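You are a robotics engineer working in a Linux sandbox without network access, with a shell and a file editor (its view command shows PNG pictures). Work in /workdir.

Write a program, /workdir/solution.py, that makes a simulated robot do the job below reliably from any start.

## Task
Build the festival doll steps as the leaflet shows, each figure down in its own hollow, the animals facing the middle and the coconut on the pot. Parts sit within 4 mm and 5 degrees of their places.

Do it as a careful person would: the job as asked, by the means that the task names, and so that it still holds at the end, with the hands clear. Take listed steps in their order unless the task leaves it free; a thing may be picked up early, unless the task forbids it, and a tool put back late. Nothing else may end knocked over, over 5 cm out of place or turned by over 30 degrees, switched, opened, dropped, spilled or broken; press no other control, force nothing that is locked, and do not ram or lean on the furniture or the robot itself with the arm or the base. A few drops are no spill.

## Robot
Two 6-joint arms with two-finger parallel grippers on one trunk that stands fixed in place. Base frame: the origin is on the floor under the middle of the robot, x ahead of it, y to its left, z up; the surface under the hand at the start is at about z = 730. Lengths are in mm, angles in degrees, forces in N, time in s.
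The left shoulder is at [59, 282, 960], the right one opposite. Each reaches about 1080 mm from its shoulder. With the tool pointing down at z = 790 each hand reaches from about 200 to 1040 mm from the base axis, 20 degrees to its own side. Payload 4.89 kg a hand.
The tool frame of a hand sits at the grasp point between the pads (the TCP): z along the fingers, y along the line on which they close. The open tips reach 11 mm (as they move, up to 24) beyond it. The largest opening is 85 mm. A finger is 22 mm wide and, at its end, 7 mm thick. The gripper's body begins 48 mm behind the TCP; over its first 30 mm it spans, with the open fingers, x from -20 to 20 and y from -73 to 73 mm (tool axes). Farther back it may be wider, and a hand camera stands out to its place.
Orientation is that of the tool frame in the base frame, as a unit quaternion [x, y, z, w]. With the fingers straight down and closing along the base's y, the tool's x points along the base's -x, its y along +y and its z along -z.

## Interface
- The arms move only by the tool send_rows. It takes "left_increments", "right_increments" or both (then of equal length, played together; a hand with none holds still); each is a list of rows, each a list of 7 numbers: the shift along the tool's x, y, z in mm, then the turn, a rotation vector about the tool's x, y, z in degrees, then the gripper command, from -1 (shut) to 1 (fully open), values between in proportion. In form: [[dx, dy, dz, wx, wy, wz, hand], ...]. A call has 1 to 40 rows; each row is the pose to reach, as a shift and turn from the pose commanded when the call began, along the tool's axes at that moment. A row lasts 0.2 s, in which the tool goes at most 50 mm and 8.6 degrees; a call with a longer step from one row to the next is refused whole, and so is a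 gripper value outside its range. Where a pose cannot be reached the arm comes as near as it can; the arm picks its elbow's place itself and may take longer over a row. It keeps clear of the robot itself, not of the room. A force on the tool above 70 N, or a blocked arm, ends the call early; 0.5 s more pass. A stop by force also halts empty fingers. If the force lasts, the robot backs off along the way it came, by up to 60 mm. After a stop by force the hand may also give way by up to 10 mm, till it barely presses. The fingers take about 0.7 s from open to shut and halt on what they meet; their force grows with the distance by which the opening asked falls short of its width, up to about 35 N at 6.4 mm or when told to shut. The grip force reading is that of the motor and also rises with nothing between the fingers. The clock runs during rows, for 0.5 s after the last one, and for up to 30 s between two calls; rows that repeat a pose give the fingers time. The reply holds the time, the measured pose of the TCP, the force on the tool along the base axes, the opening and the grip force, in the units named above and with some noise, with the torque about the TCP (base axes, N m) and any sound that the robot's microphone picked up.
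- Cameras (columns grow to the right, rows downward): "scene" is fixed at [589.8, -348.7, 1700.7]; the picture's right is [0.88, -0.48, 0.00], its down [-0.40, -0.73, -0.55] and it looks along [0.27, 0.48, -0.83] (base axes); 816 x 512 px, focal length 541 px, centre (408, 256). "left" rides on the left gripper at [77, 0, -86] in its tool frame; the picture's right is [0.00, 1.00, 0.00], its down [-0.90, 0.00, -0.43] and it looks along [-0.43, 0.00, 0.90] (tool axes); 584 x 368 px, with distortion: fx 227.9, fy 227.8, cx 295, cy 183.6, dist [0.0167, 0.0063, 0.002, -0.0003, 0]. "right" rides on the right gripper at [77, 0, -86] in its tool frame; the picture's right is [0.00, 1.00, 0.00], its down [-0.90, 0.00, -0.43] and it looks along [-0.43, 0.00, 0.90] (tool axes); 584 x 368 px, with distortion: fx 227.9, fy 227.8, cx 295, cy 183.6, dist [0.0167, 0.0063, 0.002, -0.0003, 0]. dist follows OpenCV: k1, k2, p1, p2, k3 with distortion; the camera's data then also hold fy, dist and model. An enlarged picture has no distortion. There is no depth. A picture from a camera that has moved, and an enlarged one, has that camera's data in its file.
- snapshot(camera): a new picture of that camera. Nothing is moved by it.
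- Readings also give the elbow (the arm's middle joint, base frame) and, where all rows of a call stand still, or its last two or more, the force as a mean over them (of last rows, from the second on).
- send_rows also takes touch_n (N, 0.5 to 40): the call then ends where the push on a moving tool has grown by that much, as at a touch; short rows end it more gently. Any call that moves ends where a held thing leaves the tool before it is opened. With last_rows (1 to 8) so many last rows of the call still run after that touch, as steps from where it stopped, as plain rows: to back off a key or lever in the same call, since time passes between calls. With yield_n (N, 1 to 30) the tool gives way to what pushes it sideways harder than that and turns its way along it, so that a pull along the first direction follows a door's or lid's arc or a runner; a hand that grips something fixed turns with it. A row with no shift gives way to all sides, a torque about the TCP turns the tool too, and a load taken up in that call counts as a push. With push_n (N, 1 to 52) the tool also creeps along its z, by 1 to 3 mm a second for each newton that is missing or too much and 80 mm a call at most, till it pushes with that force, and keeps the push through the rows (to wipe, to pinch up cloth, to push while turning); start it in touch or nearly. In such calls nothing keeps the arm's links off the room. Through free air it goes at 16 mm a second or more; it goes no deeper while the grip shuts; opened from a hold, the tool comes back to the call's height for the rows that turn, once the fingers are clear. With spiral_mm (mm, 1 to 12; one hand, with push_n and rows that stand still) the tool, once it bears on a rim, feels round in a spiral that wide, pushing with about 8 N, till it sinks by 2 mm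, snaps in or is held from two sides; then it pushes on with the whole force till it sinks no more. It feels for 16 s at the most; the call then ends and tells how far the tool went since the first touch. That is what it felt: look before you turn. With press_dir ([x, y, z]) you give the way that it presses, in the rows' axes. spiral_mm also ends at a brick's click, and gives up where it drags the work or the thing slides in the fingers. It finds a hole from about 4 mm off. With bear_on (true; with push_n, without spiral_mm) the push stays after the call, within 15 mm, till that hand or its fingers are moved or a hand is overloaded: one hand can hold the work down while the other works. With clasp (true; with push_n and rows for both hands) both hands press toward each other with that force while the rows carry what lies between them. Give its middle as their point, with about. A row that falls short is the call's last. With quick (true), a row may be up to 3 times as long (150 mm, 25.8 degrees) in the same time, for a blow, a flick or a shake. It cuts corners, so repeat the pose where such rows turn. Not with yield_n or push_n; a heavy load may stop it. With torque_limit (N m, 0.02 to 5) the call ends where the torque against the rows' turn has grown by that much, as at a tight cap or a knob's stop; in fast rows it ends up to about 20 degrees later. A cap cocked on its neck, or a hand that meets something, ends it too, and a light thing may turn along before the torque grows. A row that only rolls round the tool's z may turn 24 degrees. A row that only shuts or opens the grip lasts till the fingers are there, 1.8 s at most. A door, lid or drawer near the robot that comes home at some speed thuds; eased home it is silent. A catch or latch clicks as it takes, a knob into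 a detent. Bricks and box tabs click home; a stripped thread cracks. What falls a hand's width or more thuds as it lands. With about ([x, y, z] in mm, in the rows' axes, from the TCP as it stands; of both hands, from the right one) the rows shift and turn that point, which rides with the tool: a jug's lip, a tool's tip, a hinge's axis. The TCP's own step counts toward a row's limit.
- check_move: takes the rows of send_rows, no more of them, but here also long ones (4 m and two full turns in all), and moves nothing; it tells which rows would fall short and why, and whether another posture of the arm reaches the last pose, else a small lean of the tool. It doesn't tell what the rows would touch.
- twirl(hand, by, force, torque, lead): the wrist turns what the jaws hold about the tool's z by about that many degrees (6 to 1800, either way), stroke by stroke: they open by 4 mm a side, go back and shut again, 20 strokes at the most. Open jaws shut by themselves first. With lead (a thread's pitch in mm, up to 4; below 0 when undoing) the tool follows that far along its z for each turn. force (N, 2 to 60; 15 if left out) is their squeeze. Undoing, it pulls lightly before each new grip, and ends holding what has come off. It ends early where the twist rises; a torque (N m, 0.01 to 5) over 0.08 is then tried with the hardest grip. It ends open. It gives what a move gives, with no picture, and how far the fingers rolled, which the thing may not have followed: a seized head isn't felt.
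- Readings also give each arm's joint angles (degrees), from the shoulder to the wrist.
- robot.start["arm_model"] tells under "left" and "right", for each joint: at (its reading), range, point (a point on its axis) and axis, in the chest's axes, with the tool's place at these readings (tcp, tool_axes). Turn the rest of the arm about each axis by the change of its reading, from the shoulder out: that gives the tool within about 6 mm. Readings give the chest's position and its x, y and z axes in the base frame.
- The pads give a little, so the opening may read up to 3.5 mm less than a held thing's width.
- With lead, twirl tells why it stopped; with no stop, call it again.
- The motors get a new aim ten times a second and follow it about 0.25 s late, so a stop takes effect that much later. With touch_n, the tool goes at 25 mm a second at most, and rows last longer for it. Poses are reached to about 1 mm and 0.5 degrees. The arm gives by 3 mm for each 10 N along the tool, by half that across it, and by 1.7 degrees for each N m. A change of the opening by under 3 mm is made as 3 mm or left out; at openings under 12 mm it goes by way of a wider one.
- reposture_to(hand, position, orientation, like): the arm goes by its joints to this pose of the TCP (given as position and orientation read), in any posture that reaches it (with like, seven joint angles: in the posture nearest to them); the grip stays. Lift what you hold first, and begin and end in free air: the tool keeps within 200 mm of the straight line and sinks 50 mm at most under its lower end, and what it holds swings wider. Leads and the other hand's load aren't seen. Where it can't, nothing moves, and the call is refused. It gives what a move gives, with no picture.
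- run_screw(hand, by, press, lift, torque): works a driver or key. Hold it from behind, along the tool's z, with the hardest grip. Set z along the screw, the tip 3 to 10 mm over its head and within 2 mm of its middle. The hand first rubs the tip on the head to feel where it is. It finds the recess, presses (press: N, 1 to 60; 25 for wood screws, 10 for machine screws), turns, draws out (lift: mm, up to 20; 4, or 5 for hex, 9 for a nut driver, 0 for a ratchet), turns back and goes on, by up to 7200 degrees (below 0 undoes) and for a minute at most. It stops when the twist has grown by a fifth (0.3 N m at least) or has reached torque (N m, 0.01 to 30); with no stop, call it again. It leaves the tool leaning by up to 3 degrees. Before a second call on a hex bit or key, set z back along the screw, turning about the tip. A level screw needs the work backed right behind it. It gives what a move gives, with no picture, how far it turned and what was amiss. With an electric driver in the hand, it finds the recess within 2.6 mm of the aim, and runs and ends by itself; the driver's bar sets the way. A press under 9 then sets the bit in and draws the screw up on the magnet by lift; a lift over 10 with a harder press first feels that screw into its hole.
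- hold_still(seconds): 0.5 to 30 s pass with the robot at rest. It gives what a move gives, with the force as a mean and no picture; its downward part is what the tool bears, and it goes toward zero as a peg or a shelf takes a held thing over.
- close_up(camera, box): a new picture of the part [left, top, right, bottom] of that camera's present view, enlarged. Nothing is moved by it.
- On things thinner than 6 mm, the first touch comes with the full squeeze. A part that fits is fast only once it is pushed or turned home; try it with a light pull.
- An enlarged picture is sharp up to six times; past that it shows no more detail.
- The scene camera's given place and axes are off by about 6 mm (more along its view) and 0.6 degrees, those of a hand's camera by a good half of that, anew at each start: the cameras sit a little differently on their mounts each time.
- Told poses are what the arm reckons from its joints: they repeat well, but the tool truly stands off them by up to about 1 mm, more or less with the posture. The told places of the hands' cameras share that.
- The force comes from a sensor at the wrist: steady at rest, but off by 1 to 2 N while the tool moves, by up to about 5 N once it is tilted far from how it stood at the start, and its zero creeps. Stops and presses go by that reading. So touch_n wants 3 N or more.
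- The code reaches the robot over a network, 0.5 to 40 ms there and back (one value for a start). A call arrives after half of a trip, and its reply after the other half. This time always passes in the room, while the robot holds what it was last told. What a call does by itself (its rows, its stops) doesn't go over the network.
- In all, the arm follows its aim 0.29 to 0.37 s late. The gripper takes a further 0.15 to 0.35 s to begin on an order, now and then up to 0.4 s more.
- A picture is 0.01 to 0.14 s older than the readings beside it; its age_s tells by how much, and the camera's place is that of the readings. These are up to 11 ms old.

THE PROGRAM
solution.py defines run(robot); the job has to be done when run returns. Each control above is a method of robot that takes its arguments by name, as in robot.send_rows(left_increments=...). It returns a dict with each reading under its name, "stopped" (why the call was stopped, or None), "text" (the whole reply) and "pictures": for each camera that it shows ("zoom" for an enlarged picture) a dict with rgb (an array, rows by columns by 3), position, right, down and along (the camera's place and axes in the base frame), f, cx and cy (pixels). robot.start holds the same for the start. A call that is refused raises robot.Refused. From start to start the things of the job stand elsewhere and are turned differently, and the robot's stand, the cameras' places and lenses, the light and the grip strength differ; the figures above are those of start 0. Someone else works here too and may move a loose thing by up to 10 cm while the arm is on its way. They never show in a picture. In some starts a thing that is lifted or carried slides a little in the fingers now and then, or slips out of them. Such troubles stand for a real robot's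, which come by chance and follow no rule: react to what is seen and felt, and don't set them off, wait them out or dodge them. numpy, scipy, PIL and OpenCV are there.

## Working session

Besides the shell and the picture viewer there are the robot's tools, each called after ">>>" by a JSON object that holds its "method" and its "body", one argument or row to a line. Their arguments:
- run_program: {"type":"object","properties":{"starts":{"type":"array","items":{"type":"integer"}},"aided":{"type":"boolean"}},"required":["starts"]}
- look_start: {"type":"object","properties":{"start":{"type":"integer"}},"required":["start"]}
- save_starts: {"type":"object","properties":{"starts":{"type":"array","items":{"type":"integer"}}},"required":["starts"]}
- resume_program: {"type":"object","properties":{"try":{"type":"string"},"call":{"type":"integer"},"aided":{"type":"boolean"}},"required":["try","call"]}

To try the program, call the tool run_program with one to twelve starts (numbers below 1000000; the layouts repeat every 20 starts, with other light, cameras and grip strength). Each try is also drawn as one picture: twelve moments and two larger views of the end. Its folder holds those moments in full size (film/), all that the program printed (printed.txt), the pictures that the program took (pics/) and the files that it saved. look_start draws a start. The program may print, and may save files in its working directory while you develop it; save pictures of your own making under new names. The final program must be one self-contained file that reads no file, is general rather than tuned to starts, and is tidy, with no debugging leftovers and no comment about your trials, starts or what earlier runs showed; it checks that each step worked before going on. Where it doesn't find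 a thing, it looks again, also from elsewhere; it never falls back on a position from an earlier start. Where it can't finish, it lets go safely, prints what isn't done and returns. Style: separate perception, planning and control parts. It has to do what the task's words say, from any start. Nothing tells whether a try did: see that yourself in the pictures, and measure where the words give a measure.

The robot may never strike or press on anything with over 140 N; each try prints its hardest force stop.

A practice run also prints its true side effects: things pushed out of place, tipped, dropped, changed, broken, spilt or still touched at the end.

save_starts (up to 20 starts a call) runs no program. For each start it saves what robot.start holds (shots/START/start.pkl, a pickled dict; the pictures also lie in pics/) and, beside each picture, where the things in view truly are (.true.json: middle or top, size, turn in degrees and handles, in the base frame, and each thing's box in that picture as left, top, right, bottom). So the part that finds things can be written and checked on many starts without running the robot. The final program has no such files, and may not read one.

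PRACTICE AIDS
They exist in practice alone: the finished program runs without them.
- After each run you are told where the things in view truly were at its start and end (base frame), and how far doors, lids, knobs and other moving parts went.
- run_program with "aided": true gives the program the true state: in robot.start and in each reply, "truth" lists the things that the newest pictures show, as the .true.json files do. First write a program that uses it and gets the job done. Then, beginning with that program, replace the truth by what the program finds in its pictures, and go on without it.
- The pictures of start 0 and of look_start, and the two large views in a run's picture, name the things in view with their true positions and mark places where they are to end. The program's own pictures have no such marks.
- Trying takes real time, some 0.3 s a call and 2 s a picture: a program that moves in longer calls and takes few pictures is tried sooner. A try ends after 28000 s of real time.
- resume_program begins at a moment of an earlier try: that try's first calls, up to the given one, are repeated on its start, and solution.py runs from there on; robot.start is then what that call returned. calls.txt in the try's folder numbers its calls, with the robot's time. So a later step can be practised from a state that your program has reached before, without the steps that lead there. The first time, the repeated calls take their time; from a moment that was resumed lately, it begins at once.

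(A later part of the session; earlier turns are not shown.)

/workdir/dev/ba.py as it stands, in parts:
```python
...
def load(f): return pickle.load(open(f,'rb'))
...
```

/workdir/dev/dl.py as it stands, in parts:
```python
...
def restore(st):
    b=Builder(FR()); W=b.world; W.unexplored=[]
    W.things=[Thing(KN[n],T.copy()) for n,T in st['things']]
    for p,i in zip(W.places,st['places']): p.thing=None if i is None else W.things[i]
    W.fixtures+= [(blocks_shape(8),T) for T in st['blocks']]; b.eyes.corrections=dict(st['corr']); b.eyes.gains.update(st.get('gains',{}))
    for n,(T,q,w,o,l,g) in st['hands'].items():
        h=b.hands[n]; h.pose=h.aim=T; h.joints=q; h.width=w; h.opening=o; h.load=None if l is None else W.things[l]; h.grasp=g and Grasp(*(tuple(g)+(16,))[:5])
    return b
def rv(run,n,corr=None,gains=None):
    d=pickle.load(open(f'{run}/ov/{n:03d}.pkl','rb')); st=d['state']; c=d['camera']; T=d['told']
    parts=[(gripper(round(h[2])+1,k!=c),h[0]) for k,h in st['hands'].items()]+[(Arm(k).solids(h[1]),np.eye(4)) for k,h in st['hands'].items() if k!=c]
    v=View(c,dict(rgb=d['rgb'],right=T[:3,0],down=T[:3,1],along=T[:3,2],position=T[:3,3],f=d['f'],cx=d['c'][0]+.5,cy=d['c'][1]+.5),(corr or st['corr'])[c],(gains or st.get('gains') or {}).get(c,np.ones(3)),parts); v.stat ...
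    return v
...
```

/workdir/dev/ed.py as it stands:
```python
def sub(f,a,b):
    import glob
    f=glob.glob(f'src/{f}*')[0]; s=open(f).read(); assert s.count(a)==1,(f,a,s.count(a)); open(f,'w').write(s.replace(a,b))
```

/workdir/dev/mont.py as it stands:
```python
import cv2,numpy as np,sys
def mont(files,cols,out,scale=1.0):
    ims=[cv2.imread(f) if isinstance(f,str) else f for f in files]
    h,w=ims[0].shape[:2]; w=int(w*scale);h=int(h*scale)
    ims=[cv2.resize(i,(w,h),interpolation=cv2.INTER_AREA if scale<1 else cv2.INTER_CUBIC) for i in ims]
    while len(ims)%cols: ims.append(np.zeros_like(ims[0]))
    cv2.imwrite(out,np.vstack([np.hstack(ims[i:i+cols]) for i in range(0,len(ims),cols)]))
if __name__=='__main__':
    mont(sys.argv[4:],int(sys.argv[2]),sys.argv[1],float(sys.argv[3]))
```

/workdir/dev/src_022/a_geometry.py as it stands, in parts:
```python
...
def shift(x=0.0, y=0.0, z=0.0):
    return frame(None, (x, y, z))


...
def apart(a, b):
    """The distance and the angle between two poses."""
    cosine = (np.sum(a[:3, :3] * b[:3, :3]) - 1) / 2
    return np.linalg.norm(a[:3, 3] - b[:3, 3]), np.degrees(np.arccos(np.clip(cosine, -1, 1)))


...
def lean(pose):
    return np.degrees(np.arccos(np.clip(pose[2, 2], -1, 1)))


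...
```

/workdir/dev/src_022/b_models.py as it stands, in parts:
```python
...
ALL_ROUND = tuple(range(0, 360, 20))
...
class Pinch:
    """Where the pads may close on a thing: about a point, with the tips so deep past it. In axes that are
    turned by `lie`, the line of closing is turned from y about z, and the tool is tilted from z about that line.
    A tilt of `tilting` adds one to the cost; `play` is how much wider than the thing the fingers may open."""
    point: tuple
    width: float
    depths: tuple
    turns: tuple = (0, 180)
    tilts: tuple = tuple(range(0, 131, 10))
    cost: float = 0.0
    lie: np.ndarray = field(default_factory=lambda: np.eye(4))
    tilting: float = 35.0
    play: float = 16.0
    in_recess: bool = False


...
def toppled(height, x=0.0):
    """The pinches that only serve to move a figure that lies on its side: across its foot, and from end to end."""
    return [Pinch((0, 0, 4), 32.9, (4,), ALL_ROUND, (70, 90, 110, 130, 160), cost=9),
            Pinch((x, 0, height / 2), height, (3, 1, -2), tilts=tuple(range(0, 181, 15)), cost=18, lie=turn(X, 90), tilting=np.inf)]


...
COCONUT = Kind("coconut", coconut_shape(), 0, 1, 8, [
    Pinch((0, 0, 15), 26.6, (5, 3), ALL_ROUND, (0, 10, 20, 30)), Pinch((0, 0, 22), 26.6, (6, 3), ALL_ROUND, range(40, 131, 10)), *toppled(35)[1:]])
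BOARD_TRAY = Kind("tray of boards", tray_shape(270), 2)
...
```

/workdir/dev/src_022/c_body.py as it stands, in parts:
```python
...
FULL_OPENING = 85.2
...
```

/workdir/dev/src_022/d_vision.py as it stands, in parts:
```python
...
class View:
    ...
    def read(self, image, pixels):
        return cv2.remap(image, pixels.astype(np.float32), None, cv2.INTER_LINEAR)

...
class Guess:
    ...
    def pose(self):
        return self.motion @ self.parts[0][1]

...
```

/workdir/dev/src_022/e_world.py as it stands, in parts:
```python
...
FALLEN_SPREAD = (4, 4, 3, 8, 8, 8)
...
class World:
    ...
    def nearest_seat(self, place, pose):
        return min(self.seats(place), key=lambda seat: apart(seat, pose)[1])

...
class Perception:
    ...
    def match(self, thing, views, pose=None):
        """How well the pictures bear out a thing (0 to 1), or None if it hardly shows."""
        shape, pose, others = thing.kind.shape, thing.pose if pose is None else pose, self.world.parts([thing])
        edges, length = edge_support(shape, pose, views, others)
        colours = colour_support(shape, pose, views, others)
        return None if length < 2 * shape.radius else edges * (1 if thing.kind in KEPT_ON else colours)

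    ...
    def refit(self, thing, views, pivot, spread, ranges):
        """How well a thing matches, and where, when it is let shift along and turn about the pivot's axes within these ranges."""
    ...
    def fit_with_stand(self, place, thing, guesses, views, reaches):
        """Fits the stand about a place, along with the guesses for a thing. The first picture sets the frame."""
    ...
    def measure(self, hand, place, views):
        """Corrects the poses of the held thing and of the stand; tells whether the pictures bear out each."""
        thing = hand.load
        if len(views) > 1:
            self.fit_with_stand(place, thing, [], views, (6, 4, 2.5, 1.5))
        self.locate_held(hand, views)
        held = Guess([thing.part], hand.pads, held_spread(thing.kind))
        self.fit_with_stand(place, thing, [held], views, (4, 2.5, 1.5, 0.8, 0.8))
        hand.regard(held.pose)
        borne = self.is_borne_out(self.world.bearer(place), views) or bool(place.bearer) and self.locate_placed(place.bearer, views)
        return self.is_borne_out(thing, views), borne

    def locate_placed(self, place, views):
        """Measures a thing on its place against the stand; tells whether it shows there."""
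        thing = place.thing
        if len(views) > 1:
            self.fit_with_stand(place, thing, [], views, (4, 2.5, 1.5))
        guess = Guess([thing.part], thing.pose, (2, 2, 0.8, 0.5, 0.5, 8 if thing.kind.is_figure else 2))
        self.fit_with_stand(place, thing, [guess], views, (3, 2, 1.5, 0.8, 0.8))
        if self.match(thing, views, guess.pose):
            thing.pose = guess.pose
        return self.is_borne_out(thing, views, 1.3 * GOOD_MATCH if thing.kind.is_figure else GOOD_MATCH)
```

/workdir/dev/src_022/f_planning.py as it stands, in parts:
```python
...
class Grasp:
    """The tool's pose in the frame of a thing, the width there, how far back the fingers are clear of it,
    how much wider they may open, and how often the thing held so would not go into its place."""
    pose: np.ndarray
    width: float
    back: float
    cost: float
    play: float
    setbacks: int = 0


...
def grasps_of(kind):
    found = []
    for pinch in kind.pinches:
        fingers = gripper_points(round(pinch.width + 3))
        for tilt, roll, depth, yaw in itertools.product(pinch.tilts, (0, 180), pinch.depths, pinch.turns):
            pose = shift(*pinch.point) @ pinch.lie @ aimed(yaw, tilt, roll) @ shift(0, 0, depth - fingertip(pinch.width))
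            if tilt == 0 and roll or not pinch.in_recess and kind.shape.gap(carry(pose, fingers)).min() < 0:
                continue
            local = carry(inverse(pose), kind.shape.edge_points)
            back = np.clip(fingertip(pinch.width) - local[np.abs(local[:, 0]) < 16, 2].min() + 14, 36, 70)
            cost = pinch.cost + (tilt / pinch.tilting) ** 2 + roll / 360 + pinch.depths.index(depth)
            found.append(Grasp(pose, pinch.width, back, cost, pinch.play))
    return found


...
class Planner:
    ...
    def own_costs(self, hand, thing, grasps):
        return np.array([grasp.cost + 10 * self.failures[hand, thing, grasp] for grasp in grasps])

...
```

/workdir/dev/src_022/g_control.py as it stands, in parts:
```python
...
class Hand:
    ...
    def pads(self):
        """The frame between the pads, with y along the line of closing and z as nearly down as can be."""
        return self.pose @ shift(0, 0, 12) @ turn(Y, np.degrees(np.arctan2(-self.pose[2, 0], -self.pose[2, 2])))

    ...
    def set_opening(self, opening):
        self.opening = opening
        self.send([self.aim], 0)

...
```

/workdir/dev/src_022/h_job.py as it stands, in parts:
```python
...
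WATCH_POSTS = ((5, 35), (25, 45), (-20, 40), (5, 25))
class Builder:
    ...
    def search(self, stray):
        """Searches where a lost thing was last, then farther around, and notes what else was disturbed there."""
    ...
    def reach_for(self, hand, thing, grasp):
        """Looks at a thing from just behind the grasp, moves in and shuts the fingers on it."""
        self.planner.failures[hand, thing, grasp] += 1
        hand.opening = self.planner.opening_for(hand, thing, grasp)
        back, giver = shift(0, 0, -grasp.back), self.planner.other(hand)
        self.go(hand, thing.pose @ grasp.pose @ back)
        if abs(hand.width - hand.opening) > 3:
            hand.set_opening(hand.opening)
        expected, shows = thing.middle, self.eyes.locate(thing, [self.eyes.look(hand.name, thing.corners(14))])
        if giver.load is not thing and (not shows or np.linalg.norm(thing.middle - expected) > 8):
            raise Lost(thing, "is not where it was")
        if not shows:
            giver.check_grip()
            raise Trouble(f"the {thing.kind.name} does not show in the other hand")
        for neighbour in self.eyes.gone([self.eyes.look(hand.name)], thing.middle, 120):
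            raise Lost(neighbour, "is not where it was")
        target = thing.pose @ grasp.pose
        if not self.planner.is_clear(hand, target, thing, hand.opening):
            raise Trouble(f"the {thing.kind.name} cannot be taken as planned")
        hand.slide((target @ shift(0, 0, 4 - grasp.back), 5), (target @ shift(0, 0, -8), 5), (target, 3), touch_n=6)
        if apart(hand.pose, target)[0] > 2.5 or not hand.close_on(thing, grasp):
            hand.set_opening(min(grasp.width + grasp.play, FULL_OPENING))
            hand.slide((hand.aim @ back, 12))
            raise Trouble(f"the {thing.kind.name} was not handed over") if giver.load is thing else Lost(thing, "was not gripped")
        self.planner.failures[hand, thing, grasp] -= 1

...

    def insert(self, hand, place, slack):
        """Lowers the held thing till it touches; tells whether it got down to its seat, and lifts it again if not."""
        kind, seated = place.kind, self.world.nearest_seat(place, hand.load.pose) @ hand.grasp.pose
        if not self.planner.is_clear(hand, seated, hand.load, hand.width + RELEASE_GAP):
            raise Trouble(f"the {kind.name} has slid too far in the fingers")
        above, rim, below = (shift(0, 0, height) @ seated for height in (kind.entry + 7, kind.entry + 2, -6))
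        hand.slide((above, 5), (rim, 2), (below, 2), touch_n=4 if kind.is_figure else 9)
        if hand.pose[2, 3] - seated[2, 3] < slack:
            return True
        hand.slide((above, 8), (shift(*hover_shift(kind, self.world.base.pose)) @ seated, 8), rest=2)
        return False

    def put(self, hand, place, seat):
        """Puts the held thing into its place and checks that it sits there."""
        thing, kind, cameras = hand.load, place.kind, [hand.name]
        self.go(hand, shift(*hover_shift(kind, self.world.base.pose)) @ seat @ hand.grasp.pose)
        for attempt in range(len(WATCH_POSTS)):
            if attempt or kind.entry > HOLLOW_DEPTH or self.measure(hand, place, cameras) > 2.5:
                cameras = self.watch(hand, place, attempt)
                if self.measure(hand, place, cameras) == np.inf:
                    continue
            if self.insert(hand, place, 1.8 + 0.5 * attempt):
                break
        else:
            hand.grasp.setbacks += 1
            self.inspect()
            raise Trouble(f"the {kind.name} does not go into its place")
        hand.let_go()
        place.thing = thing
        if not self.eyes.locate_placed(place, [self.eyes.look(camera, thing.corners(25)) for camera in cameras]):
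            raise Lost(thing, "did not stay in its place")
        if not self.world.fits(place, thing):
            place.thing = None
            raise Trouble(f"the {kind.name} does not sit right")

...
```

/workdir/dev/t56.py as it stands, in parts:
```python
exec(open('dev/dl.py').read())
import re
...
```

```bash
cd /workdir; p(){ echo "== $1"; awk -v a=$2 -v b=$3 '{c=substr($2,2)+0} c>=a&&c<=b' runs/023_start$1/log.txt | grep -v " gone " | cut -c1-$4; }; p 65 272 290 150 | grep -v "travel\|look"; p 66 44 66 170 | grep -v "travel\|look"; p 66 200 209 170| grep -v "travel\|look"; p 68 88 100 170| grep -v "travel\|look"; p 69 60 76 190
```

```text
== 65
 634.7 c273   inhand True 0.29 [0.6 -0.1 0.1 0.1 -0.4 -0.8]
 634.7 c273   measure [1, 1] 0.63 0.29 held [0.6 -0.1 0.1 0.0 -0.4 -0.8] seat [0.1 0.0 0.0 0.0 -0.1 -0.0] off [-8.1 -3.1 18.9 -4.1 -1.6 0.4]
 641.6 c274   slide left False {'touch_n': 4} err [0.1 -0.0 6.3 -0.1 -0.0 -0.2] F [-0.9, 0.6, 1.6] w44.4
 641.6 c274   insert True
 644.5 c276   slide left True {'rest': 1} err [0.6 0.0 0.1 -0.1 -0.0 -0.2] F [-1.0, 0.8, 0.6] w49.9
 644.5 c278   seated right cow False 0.32 seat [-0.4 0.1 -0.1 -0.1 -0.1 -0.1] off [-0.5 -0.1 0.5 0.1 -0.2 -0.4] 
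 644.5 c278   TROUBLE put the cow did not stay in its place
 644.5 c278  search
 656.3 c289   discover cow (754.6 167.9 783.2 y90.5 l2.1) 0.52 
 656.3 c289   examine
== 66
 111.3 c44   slide left True  err [-0.6 0.2 0.0 0.0 0.2 -0.1] F [0.4, -1.3, -1.2] w8.0
 111.3 c44   put
 120.0 c48    inhand True 0.52 [-0.4 -1.0 0.4 -0.2 0.4 0.0]
 120.0 c48    measure [1, 1] 0.68 0.49 held [-0.6 -1.3 0.6 -0.3 0.5 -0.2] seat [1.0 -1.2 0.1 -0.1 0.0 -0.6] off [-1.6 10.6 25.8 -0.5 0.4 0.5]
 125.7 c49    slide left False {'touch_n': 9} err [-0.3 -0.2 10.0 0.1 -0.3 -0.0] F [-0.4, 0.0, -0.9] w8.0
 127.6 c50    slide left True {'rest': 2} err [0.3 -0.4 -0.1 -0.0 0.1 -0.0] F [-0.5, -0.1, -1.1] w8.0
 127.6 c50    insert False
 129.7 c53    inhand True 0.42 [2.1 -0.2 1.9 -0.1 -2.8 -0.0]
 129.7 c53    measure [1, 1] 0.67 0.43 held [2.3 -0.4 1.6 -0.2 -2.8 -0.2] seat [2.4 0.2 -0.2 -0.1 0.0 -0.5] off [0.0 9.9 26.7 -0.2 -2.7 0.2]
 134.9 c54    slide left False {'touch_n': 9} err [-0.3 -0.5 15.6 0.1 -0.4 0.0] F [0.2, -0.4, -0.6] w8.0
 136.8 c55    slide left True {'rest': 2} err [0.2 0.4 0.1 -0.0 0.0 0.0] F [-0.2, -0.6, -1.3] w8.0
 136.8 c55    insert False
 139.5 c58    inhand True 0.5 [2.9 1.7 0.2 0.9 -2.6 0.5]
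 139.5 c58    measure [1, 1] 0.68 0.5 held [2.9 1.9 0.2 1.0 -2.6 0.5] seat [1.7 0.6 0.0 -0.0 0.1 -0.3] off [1.4 12.6 25.2 0.9 -2.7 0.8]
 144.7 c59    slide left False {'touch_n': 9} err [0.0 0.2 18.4 0.3 -0.5 -0.1] F [-0.1, 0.0, -1.1] w8.0
 146.4 c60    slide left True {'rest': 2} err [-0.3 -0.2 0.1 0.2 0.1 -0.1] F [0.4, -0.3, -1.6] w8.0
 146.4 c60    insert False
 148.6 c63    inhand True 0.42 [1.0 -0.2 0.4 -0.2 -1.1 0.1]
 148.6 c63    measure [1, 1] 0.71 0.43 held [1.1 -0.4 0.3 -0.3 -1.2 0.0] seat [0.6 0.1 -0.1 -0.0 -0.0 -0.2] off [0.2 10.4 25.5 -0.1 -1.1 0.1]
 153.8 c64    slide left False {'touch_n': 9} err [-0.1 0.2 17.1 -0.2 -0.5 0.2] F [-0.5, 0.2, -0.3] w8.0
 155.7 c65    slide left True {'rest': 2} err [1.0 0.3 0.2 -0.2 -0.1 0.2] F [0.1, -0.7, -0.2] w8.0
 155.7 c65    insert False
 155.7 c65    inspect
 155.7 c65    TROUBLE put the side does not go into its place
 155.7 c65   put
== 66
 454.3 c200   slide left True {'touch_n': 6} err [0.3 0.2 -0.1 0.3 -0.1 -0.0] F [-1.9, 0.3, 0.8] w30.1
 455.7 c201   close True w15.7/13.8 [-1.9, 0.4, 0.7]
 457.0 c202  slide left True  err [0.4 0.4 -0.6 0.3 -0.1 -0.1] F [-1.8, 0.9, -0.6] w15.7
 457.0 c202  put
 467.1 c204   inhand True 0.65 [0.0 -1.2 -0.4 -1.5 0.1 2.4]
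 467.1 c204   measure [1, 1] 0.53 0.64 held [0.1 -0.6 0.2 -1.3 0.1 2.4] seat [0.4 -0.1 -0.9 -0.2 -0.7 -0.2] off [-8.5 -0.2 18.7 -1.0 1.1 2.7]
 471.9 c205   slide left False {'touch_n': 4} err [0.1 0.0 5.4 -0.4 0.1 0.0] F [-0.5, -2.8, -0.6] w15.7
 471.9 c205   insert True
 475.1 c207   slide left True {'rest': 1} err [0.6 0.1 0.2 0.1 0.2 0.0] F [-0.3, -2.7, -1.6] w21.8
 475.1 c208   seated right parrot True 0.49 seat [-0.3 0.0 -0.0 -0.1 0.0 -0.0] off [0.8 2.9 1.3 -0.2 -0.2 -0.3] 
 475.1 c208   TROUBLE put the parrot does not sit right
 475.1 c208  reach left parrot (890 274 918 t16 a84) w 21.4 g2.0
== 68
 210.0 c91    inhand True 0.5 [0.5 -0.3 0.7 0.3 0.2 0.2]
 210.0 c91    measure [1, 1] 0.77 0.51 held [0.4 -0.3 1.0 0.4 0.3 0.3] seat [1.4 -0.1 0.1 0.1 -0.1 -0.2] off [-10.4 0.9 39.4 0.4 0.3 0.6]
 218.2 c92    slide right False {'touch_n': 9} err [0.3 -0.4 6.0 1.1 -0.3 0.0] F [-0.2, 3.0, -1.6] w6.9
 218.2 c92    insert True
 221.5 c94    slide right True {'rest': 1} err [-0.2 0.2 -0.5 0.1 0.2 0.1] F [1.1, 3.1, -3.9] w14.1
 221.5 c96    seated arch True 0.49 seat [-0.3 -1.3 0.7 0.1 -0.2 -0.0] off [2.0 -0.4 4.8 1.6 -2.4 -0.5] 
 221.5 c96    TROUBLE put the arch does not sit right
 221.5 c96   reach left arch (927 300 917 t18 a-86) w 7 g1.2
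 227.2 c98    locate arch True 0.63 [-1.6 -3.6 0.4 -0.0 -0.2 -0.2] (923.6 208.2 839.8 y-3.8 l3.2) 
 231.8 c100   slide left True {'touch_n': 6} err [-0.5 0.2 -0.6 0.1 0.1 0.1] F [-0.6, 0.8, 0.0] w23.7
== 69
 143.8 c60    look 29 left f234
 143.8 c61    look 30 right f706
 143.8 c61    seated left side True 0.61 seat [1.5 -0.3 -0.2 0.0 0.1 -0.3] off [-0.4 0.3 -1.0 0.1 0.0 0.1] 
 143.8 c61  ==== FILL right side cpu61
 143.8 c61   reach left side (950 490 854 t0 a-75) w 8 g0.5
 150.1 c62    travel left 3 (950 489 908 t0 a-4) e20 err0.3
 150.1 c63    look 31 left f280
 150.1 c63    locate side True 0.58 [0.2 -0.1 -0.3 0.0 0.2 0.5] (954.9 524.1 735.8 y-97.7 l0.2) 
 150.1 c64    look 32 left f233
 154.5 c65    slide left True {'touch_n': 6} err [0.4 -0.2 -0.1 -0.2 0.1 -0.2] F [-0.6, 0.1, -0.2] w24.4
 156.0 c66    close True w8.0/8.0 [-0.2, -0.3, 0.1]
 157.2 c67   slide left True  err [0.5 -0.1 0.2 0.2 0.3 -0.2] F [-0.3, 0.5, -0.5] w8.0
 157.2 c67   put
 164.7 c68    TROUBLE put the left arm was held up on its way
 164.7 c68   put
 166.3 c69    travel left 2 (886 137 879 t0 a-92) e35 err3.0
 167.8 c70    travel right 2 (655 52 1036 t35 a45) e92 err1.2
 167.8 c71    look 33 left f234
 167.8 c72    look 34 right f482
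 167.8 c72    inhand True 0.61 [5.1 0.1 -14.4 0.3 -0.2 0.1]
 167.8 c72    measure [1, 1] 0.7 0.61 held [5.0 0.1 -14.3 0.3 -0.2 0.1] seat [0.0 0.1 -0.5 0.1 -0.1 0.2] off [8.7 10.9 12.7 0.3 -0.4 -0.3]
 174.0 c73    slide left False {'touch_n': 9} err [0.3 0.1 6.1 0.1 0.2 0.3] F [0.1, 0.2, 1.2] w8.0
 174.0 c73    insert True
 177.4 c75    slide left True {'rest': 1} err [0.9 -0.4 -0.4 0.1 0.2 0.3] F [-0.3, 0.2, -0.8] w14.4
 177.4 c76    look 35 left f270
```

```bash
cd /workdir; awk '{c=substr($2,2)+0} c>=44&&c<=82' runs/023_start66/log.txt | grep "look\|travel\|measure\|insert\|seated" | cut -c1-170 | sed -n '1,8p;22,50p'; grep calib runs/023_start66/log.txt; python3 dev/mont.py view/a.png 2 1.4 runs/023_start66/ov/02{7,8,9}.jpg runs/023_start66/ov/030.jpg
```

```text
 117.0 c45    travel left 3 (832 332 842 t10 a-2) e79 err0.3
 120.0 c46    travel right 2 (645 48 1036 t35 a45) e94 err0.3
 120.0 c47    look 25 left f233
 120.0 c48    look 26 right f662
 120.0 c48    measure [1, 1] 0.68 0.49 held [-0.6 -1.3 0.6 -0.3 0.5 -0.2] seat [1.0 -1.2 0.1 -0.1 0.0 -0.6] off [-1.6 10.6 25.8 -0.5 0.4 0.5]
 127.6 c50    insert False
 129.7 c51    travel right 2 (701 -34 991 t45 a65) e98 err0.6
 129.7 c52    look 27 left f233
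 157.2 c66    travel left 2 (842 332 840 t4 a-10) e70 err1.0
 158.8 c67    travel right 2 (648 48 1037 t35 a45) e93 err0.5
 158.8 c68    look 33 left f233
 158.8 c69    look 34 right f666
 158.8 c69    measure [1, 1] 0.68 0.49 held [-1.2 -1.0 0.2 -0.0 0.2 -0.1] seat [0.3 -0.4 0.1 -0.0 -0.0 -0.0] off [-0.4 10.3 25.3 -0.2 0.1 0.1]
 166.7 c71    insert False
 168.8 c72    travel right 2 (704 -33 991 t45 a65) e98 err0.4
 168.8 c73    look 35 left f233
 168.8 c74    look 36 right f784
 168.8 c74    measure [1, 1] 0.67 0.41 held [4.1 -0.7 1.2 -0.8 -3.2 -0.3] seat [3.3 0.5 -0.2 0.0 -0.0 -0.6] off [1.3 10.1 26.1 -0.7 -3.4 0.2]
 174.6 c75    insert True
 177.9 c78    look 37 left f233
 177.9 c79    look 38 right f837
 177.9 c79    seated left side True 0.49 seat [0.2 0.4 0.6 0.2 0.0 0.0] off [0.1 0.7 -0.9 0.3 -0.2 0.1] 
 185.2 c80    travel left 4 (941 534 870 t0 a88) e28 err0.6
 185.2 c81    look 39 left f233
 185.2 c82    look 40 left f233
  21.0 c11   calib left True [-1.48  0.41  6.84 -0.12 -0.47  0.33] [0.89 1.   1.01] (818.9 221.9 731.6 y0.2 l0.3)
  55.8 c26   calib right True [-4.55  1.75 -8.62 -0.16  0.5  -0.42] [0.93 1.   1.  ] (819.1 222.7 731.4 y0.7 l0.2)
```

View /workdir/view/a.png

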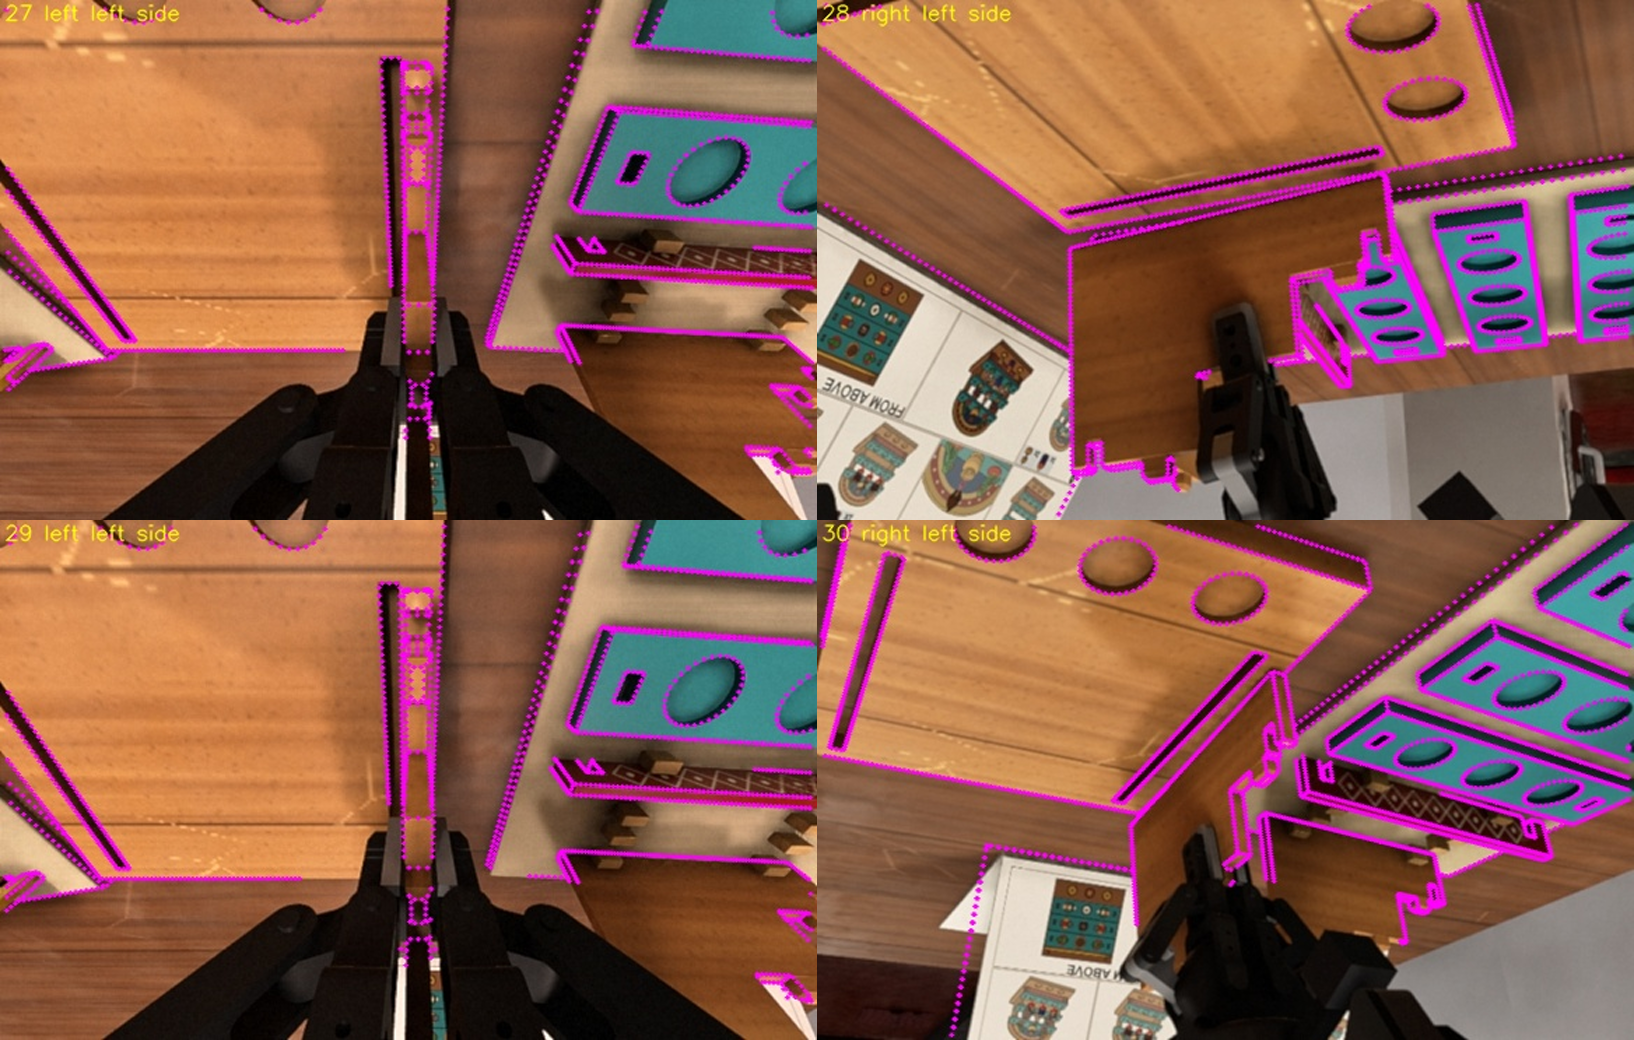

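```bash
cd /workdir; python3 - <<'E'
import glob,re,collections
n=collections.Counter()
for r in sorted(glob.glob('runs/01[6-8]_*')+glob.glob('runs/023_*')):
    L=[l for l in open(r+'/log.txt').read().split('\n') if ' look ' not in l]; place=''
    for i,l in enumerate(L):
        if 'FILL' in l: place=l.split('FILL ')[1].rsplit(' ',1)[0]
        if l.strip().endswith('insert True'): n[place.split()[-1],1]+=1
        if l.strip().endswith('insert False'):
            n[place.split()[-1],0]+=1
            if place.split()[-1] in('side','arch','apron','tread'):
                s=L[i-2]; m=next((x for x in L[i:i+12] if ' measure ' in x),None); tr=[x for x in L[:i] if 'reach ' in x][-1]
                print(r[4:].replace('start',''),place,re.search(r'\(.* (t\d+) ',tr)[1],re.search(r'err \[\S+ \S+ (\S+)',s)[1],m and re.search(r'held (.*) off',m)[1])
print(sorted(n.items()))
E
```

```text
/017_42 arch t30 12.9 [0.4 -5.1 0.1 -3.1 -0.7 0.1] seat [-0.1 -0.0 -0.3 -0.1 0.0 -0.0]
/017_44 middle tread t0 11.4 [-0.1 -0.1 -5.3 -0.1 -0.5 -0.1] seat [-0.3 0.2 0.3 -0.0 -0.1 -0.0]
/017_45 left side t10 13.0 [2.3 0.9 1.2 0.2 -2.4 -0.1] seat [1.3 0.1 -0.4 -0.1 -0.0 -0.3]
/017_45 left side t10 16.8 [1.5 -0.5 0.4 0.2 -1.5 0.2] seat [0.6 0.1 0.1 0.0 0.0 -0.0]
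/017_45 right side t0 15.2 [1.0 -0.5 -10.2 -0.4 0.3 -0.3] seat [0.5 1.0 0.1 0.0 0.0 0.1]
/017_47 left side t10 16.9 [0.0 0.5 -0.8 0.1 0.3 0.2] seat [0.0 0.1 -0.1 0.1 -0.0 -0.0]
/017_47 right side t0 21.1 [-1.5 -1.3 0.4 -0.4 0.9 -0.1] seat [0.3 0.0 0.0 0.0 -0.0 0.0]
/018_51 left side t8 9.4 [4.0 -0.5 2.0 -0.3 -3.9 0.1] seat [2.1 0.4 -0.3 -0.1 -0.0 -0.3]
/018_51 right side t45 7.9 [-8.2 1.1 8.7 0.7 2.0 0.3] seat [0.4 -0.3 -0.5 0.2 -0.0 0.2]
/018_51 right side t45 15.4 [-2.6 -1.4 -3.7 -0.9 3.8 -0.5] seat [-0.7 0.7 0.6 -0.2 0.1 -0.1]
/018_51 right side t45 12.7 [-1.7 0.3 1.7 0.1 1.6 0.3] seat [-2.1 0.1 0.4 -0.0 0.1 -0.4]
/018_55 right side t0 19.8 [-1.4 -0.6 0.1 -0.2 0.8 -0.1] seat [-0.2 -0.2 0.1 0.1 -0.0 -0.0]
/018_56 left side t46 14.2 [1.4 0.5 0.2 0.2 -0.8 -0.0] seat [0.7 0.1 -0.2 -0.1 0.0 -0.1]
/018_56 left side t46 13.9 [1.2 0.1 1.0 0.3 -1.3 0.3] seat [0.3 -0.1 -0.5 -0.1 -0.1 -0.0]
/018_58 right side t10 15.4 [-2.2 -1.2 1.4 -0.5 1.3 -0.1] seat [-0.6 -0.3 -0.2 0.1 -0.1 -0.1]
/018_59 arch t30 13.7 [0.3 -5.2 -0.4 -3.2 -0.2 0.1] seat [0.1 -0.0 -0.4 -0.0 0.0 -0.1]
/023_64 left side t10 16.3 [0.9 -0.8 -0.7 -0.3 -0.5 0.1] seat [0.4 0.2 0.7 0.2 0.1 -0.2]
/023_66 left side t10 10.0 [2.3 -0.4 1.6 -0.2 -2.8 -0.2] seat [2.4 0.2 -0.2 -0.1 0.0 -0.5]
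/023_66 left side t10 15.6 [2.9 1.9 0.2 1.0 -2.6 0.5] seat [1.7 0.6 0.0 -0.0 0.1 -0.3]
/023_66 left side t10 18.4 [1.1 -0.4 0.3 -0.3 -1.2 0.0] seat [0.6 0.1 -0.1 -0.0 -0.0 -0.2]
/023_66 left side t10 17.1 [-1.2 -1.0 0.2 -0.0 0.2 -0.1] seat [0.3 -0.4 0.1 -0.0 -0.0 -0.0]
/023_66 left side t10 10.9 [4.1 -0.7 1.2 -0.8 -3.2 -0.3] seat [3.3 0.5 -0.2 0.0 -0.0 -0.6]
/023_67 left side t10 13.7 [0.7 0.3 1.5 0.3 -0.8 -0.0] seat [0.7 0.1 -0.6 -0.2 -0.1 -0.1]
/023_67 left side t10 16.1 [0.7 0.5 -0.4 0.3 -0.7 0.1] seat [0.6 -0.0 0.0 0.0 0.0 -0.1]
/023_67 right side t0 8.0 [-1.9 -0.2 0.8 -0.2 1.3 -0.1] seat [-0.9 -0.4 0.0 -0.1 -0.0 -0.3]
/023_68 left side t10 15.4 [0.7 -0.8 -0.5 -0.0 -0.2 0.0] seat [0.2 -0.3 0.2 0.1 0.1 -0.1]
[(('apron', 1), 27), (('arch', 0), 2), (('arch', 1), 28), (('basket', 0), 1), (('basket', 1), 24), (('coconut', 0), 10), (('coconut', 1), 23), (('cow', 0), 4), (('cow', 1), 47), (('drum', 0), 4), (('drum', 1), 24), (('elephant', 1), 48), (('lamp', 0), 2), (('lamp', 1), 48), (('parrot', 0), 2), (('parrot', 1), 54), (('pot', 1), 25), (('side', 0), 23), (('side', 1), 58), (('tower', 0), 6), (('tower', 1), 24), (('tread', 0), 1), (('tread', 1), 78)]
```

```bash
cd /workdir; python3 - <<'E'
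exec(open('dev/ed.py').read())
sub('b','''    Pinch((0, 0, 15), 26.6, (5, 3), ALL_ROUND, (0, 10, 20, 30)), Pinch((0, 0, 22), 26.6, (6, 3), ALL_ROUND, range(40, 131, 10)), *toppled(35)[1:]])''',
'''    Pinch((0, 0, 15), 26.6, (5, 3), ALL_ROUND), Pinch((0, 0, 24), 26.6, (9,), ALL_ROUND, (60, 70), cost=4),
    Pinch((0, 0, 22), 26.6, (7,), ALL_ROUND, (80, 90), cost=4), *toppled(35)[1:]])''')
sub('f','''    how much wider they may open, and how often the thing held so would not go into its place."""''',
'''    how much wider they may open, a mark that like grasps share, and how often the thing held so would not go into its place."""''')
sub('f','''    play: float
    setbacks''','''    play: float
    style: tuple = ()
    setbacks''')
sub('f','found.append(Grasp(pose, pinch.width, back, cost, pinch.play))','found.append(Grasp(pose, pinch.width, back, cost, pinch.play, (kind, pinch.point, tilt, depth)))')
sub('f','grasp.cost + 10 * self.failures[hand, thing, grasp] for','grasp.cost + 10 * self.failures[hand, thing, grasp] + 3 * self.failures[grasp.style] for')
sub('h','''            hand.set_opening(min(grasp.width + grasp.play, FULL_OPENING))
''','''            self.planner.failures[grasp.style] += 1
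            hand.set_opening(min(grasp.width + grasp.play, FULL_OPENING))
''')
sub('h','''    def insert(self, hand, place, slack):
        """Lowers the held thing till it touches; tells whether it got down to its seat, and lifts it again if not."""
        kind, seated = place.kind, self.world.nearest_seat(place, hand.load.pose) @ hand.grasp.pose
''','''    def insert(self, hand, place, nudge, slack):
        """Lowers the held thing till it touches; tells whether it got down to its seat, and lifts it again if not."""
        kind, seated = place.kind, shift(*nudge) @ self.world.nearest_seat(place, hand.load.pose) @ hand.grasp.pose
''')
sub('h','''        """Puts the held thing into its place and checks that it sits there."""
        thing, kind, cameras = hand.load, place.kind, [hand.name]
''','''        """Puts the held thing into its place and checks that it sits there.
        Where an end catches and tips up, the next aim is nudged away from that end."""
        thing, kind, cameras, nudge = hand.load, place.kind, [hand.name], np.zeros(3)
''')
sub('h','''        for attempt in range(len(WATCH_POSTS)):
            if attempt or''','''        for attempt in range(len(WATCH_POSTS)):
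            upright, lengthwise = thing.pose[:3, 2], hand.pads[:3, 0]
            if attempt or''')
sub('h','''            if self.insert(hand, place, 1.8 + 0.5 * attempt):''','''            if attempt:
                nudge += lengthwise * np.clip(50 * (thing.pose[:3, 2] - upright) @ lengthwise, -0.6, 0.6)
            if self.insert(hand, place, nudge, 1.8 + 0.5 * attempt):''')
sub('e','''        if len(views) > 1:
            self.fit_with_stand(place, thing, [], views, (4, 2.5, 1.5))
        guess''','''        self.fit_with_stand(place, thing, [], views, (4, 2.5, 1.5))
        guess''')
E
cat > dev/t59.py <<'E'
# replay seated checks: python3 dev/t59.py k n glob...
exec(open('dev/dl.py').read()); import re
K,N=int(sys.argv[1]),int(sys.argv[2]); out=[]
for r in sorted(sum((glob.glob(f'runs/{g}*') for g in sys.argv[3:]),[]))[K::N]:
    L=open(r+'/log.txt').read().split('\n'); b=None
    for i,l in enumerate(L):
        m=re.search(r'seated (.*) (True|False) (\S+) seat .* off \[(.*?)\]',l)
        if not m or ' look ' not in L[i-1]: 
            if ' travel ' in l or ' slide ' in l: b=None
            continue
        ns=[int(x.split()[3]) for x in ([L[i-2]] if ' look ' in L[i-2] else [])+[L[i-1]]]
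        vs=[rv(r,n) for n in ns]; insp=len(ns)==1 and not any('slide' in x for x in L[i-3:i])
        if b is None or not insp: b=restore(vs[-1].state)
        W,E=b.world,b.eyes; pl=next(p for p in W.places if p.name==m[1]); t=pl.thing
        if t is None or not (t.kind.is_figure): continue
        ok=E.locate_placed(pl,vs); s=E.match(t,vs); free=None
        if s is not None and s<0.45: free=E.refit(t,vs,shift(*t.middle),FALLEN_SPREAD,(6,6,4,12,12,12))
        d=apart(W.nearest_seat(pl,t.pose),t.pose)
        print(r[5:].replace('start',''),ns[-1],'I' if insp else 'P',pl.name.replace(' ','_'),int(ok),s and round(s,2),'d %.1f a %.1f'%(d[0],d[1] if t.kind.fold else lean(t.pose)),'old',m[3],'%.1f'%np.linalg.norm([float(x) for x in m[4].split()[:3]]),free and 'free %.2f d%.1f l%.0f'%(free[0],apart(free[1],t.pose)[0],lean(free[1])),flush=True)
E
export OMP_NUM_THREADS=1 OPENBLAS_NUM_THREADS=1; (timeout 570 python3 dev/t59.py 0 2 023 018 > /tmp/a.txt 2>&1 & timeout 570 python3 dev/t59.py 1 2 023 018 > /tmp/b.txt 2>&1; wait); cat /tmp/a.txt /tmp/b.txt > /tmp/c.txt; wc -l /tmp/c.txt; awk '($6!="None" && $6<0.36) || $8>2.6 || $10>3.5' /tmp/c.txt | cut -c1-110 | head -70
```

```text
651 /tmp/c.txt
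018_52 106 P right_parrot 0 0.31 d 3.0 a 1.1 old 0.29 2.4 free 0.57 d6.0 l4
018_52 241 I right_parrot 0 0.26 d 2.4 a 3.0 old 0.26 2.4 free 0.49 d1.5 l9
018_52 246 I drum 1 0.57 d 3.4 a 0.8 old 0.6 3.2 None
018_52 281 P right_parrot 1 0.52 d 3.7 a 1.1 old 0.53 4.6 None
018_52 298 I right_parrot 1 0.5 d 1.5 a 5.7 old 0.51 2.1 None
018_52 299 I coconut 1 0.65 d 3.1 a 0.2 old 0.66 4.2 None
018_52 303 I drum 1 0.6 d 3.5 a 1.0 old 0.62 3.5 None
018_54 245 I left_parrot 1 0.49 d 2.8 a 0.4 old 0.48 2.5 None
018_58 291 P right_cow 1 0.44 d 4.0 a 0.6 old 0.45 2.7 free 0.46 d0.4 l0
023_60 162 I right_parrot 1 0.57 d 0.5 a 3.7 old 0.55 0.9 None
023_62 82 P right_parrot 1 0.56 d 3.7 a 0.6 old 0.58 1.4 None
023_62 262 I basket 1 0.52 d 1.5 a 4.2 old 0.55 1.3 None
023_62 265 I pot 1 0.38 d 3.0 a 1.2 old 0.37 4.2 free 0.44 d3.7 l3
023_62 266 I coconut 1 0.73 d 2.8 a 0.9 old 0.73 3.6 None
023_62 314 I coconut 1 0.71 d 3.2 a 0.4 old 0.7 3.2 None
023_62 321 I basket 1 0.57 d 1.4 a 4.5 old 0.56 1.1 None
023_66 89 P right_parrot 1 0.5 d 3.4 a 0.4 old 0.49 3.3 None
023_68 134 I right_parrot 1 0.5 d 3.2 a 0.7 old 0.5 3.5 None
023_68 145 I pot 1 0.4 d 3.7 a 0.8 old 0.4 4.4 free 0.44 d3.6 l2
023_68 160 I right_parrot 1 0.49 d 4.7 a 1.0 old 0.49 5.1 None
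023_68 161 I coconut 1 0.74 d 3.2 a 0.2 old 0.75 3.1 None
023_68 171 I right_parrot 1 0.47 d 4.3 a 0.7 old 0.45 4.6 None
023_68 186 I right_parrot 1 0.51 d 2.8 a 0.5 old 0.53 3.2 None
023_68 187 I coconut 1 0.72 d 3.1 a 0.3 old 0.74 3.0 None
018_59 201 P basket 1 0.56 d 0.9 a 15.5 old 0.49 0.9 None
018_59 232 I left_parrot 1 0.53 d 3.2 a 1.6 old 0.58 1.9 None
018_59 241 I basket 1 0.52 d 1.0 a 17.7 old 0.45 1.1 None
018_59 256 I left_parrot 1 0.51 d 3.1 a 1.5 old 0.52 2.7 None
018_59 257 I right_parrot 1 0.53 d 4.8 a 1.2 old 0.52 4.9 None
018_59 308 I left_parrot 1 0.5 d 3.5 a 2.0 old 0.52 3.3 None
023_61 284 I right_parrot 1 0.5 d 2.9 a 1.2 old 0.49 2.8 None
023_63 84 P right_parrot 1 0.5 d 3.1 a 0.5 old 0.52 3.0 None
023_63 140 I pot 1 0.38 d 3.3 a 0.7 old 0.35 4.3 free 0.38 d0.2 l1
023_63 166 I right_parrot 1 0.47 d 3.7 a 2.1 old 0.48 3.9 None
023_63 182 I coconut 1 0.68 d 2.7 a 0.1 old 0.69 2.6 None
023_65 112 P right_cow 0 0.32 d 0.7 a 0.4 old 0.32 0.7 free 0.34 d0.6 l2
023_65 150 I pot 1 0.36 d 3.8 a 1.2 old 0.36 5.0 free 0.44 d5.3 l2
023_65 165 I right_parrot 1 0.53 d 3.5 a 3.1 old 0.52 4.0 None
023_65 170 I drum 1 0.67 d 2.7 a 0.5 old 0.67 3.1 None
023_65 176 I right_parrot 1 0.46 d 3.7 a 0.5 old 0.48 4.5 None
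023_65 190 I left_parrot 1 0.57 d 3.3 a 0.5 old 0.55 4.6 None
023_65 196 I drum 1 0.68 d 3.2 a 0.6 old 0.67 3.6 None
023_65 202 I left_parrot 1 0.54 d 3.9 a 0.4 old 0.59 2.7 None
023_65 203 I drum 1 0.59 d 3.4 a 0.7 old 0.6 3.7 None
023_67 128 I pot 1 0.35 d 1.8 a 0.4 old 0.31 3.9 free 0.41 d2.8 l3
023_67 130 I right_parrot 1 0.47 d 3.5 a 0.8 old 0.48 3.6 None
023_67 136 I left_cow 1 0.46 d 2.8 a 1.1 old 0.47 2.7 None
023_67 138 I basket 1 0.54 d 1.4 a 5.5 old 0.52 2.0 None
023_67 141 I pot 1 0.35 d 3.5 a 0.6 old 0.31 4.9 free 0.38 d4.1 l3
023_67 142 I right_parrot 1 0.44 d 3.1 a 3.3 old 0.43 3.0 free 0.44 d1.0 l1
023_67 143 I basket 1 0.62 d 2.8 a 6.0 old 0.62 3.2 None
023_67 166 I right_parrot 1 0.45 d 4.0 a 1.9 old 0.45 4.4 None
023_67 167 I coconut 1 0.64 d 3.8 a 0.4 old 0.61 2.0 None
023_67 171 I drum 1 0.58 d 2.8 a 0.8 old 0.57 2.9 None
023_67 172 I left_cow 1 0.47 d 3.4 a 0.9 old 0.48 3.5 None
023_67 177 I pot 0 0.29 d 2.5 a 0.2 old 0.29 3.7 free 0.39 d3.1 l3
023_67 178 I right_parrot 1 0.42 d 3.5 a 3.2 old 0.42 3.1 free 0.41 d0.4 l1
023_67 193 I right_parrot 1 0.48 d 4.2 a 1.9 old 0.48 4.4 None
023_67 194 I coconut 1 0.65 d 4.4 a 0.3 old 0.63 5.0 None
023_67 198 I drum 1 0.59 d 3.1 a 0.8 old 0.59 3.2 None
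023_67 199 I left_cow 1 0.47 d 4.0 a 0.5 old 0.48 4.0 None
023_67 204 I right_parrot 1 0.45 d 3.8 a 2.9 old 0.43 4.9 None
023_67 205 I coconut 1 0.65 d 3.9 a 0.4 old 0.65 3.9 None
023_67 206 I left_cow 1 0.38 d 3.4 a 1.0 old 0.39 3.6 free 0.52 d2.9 l2
023_69 137 I right_parrot 1 0.47 d 2.9 a 0.4 old 0.46 2.7 None
023_69 148 I pot 1 0.39 d 2.9 a 0.6 old 0.37 3.6 free 0.35 d0.2 l0
023_69 163 I right_parrot 1 0.5 d 4.0 a 0.7 old 0.48 3.5 None
```

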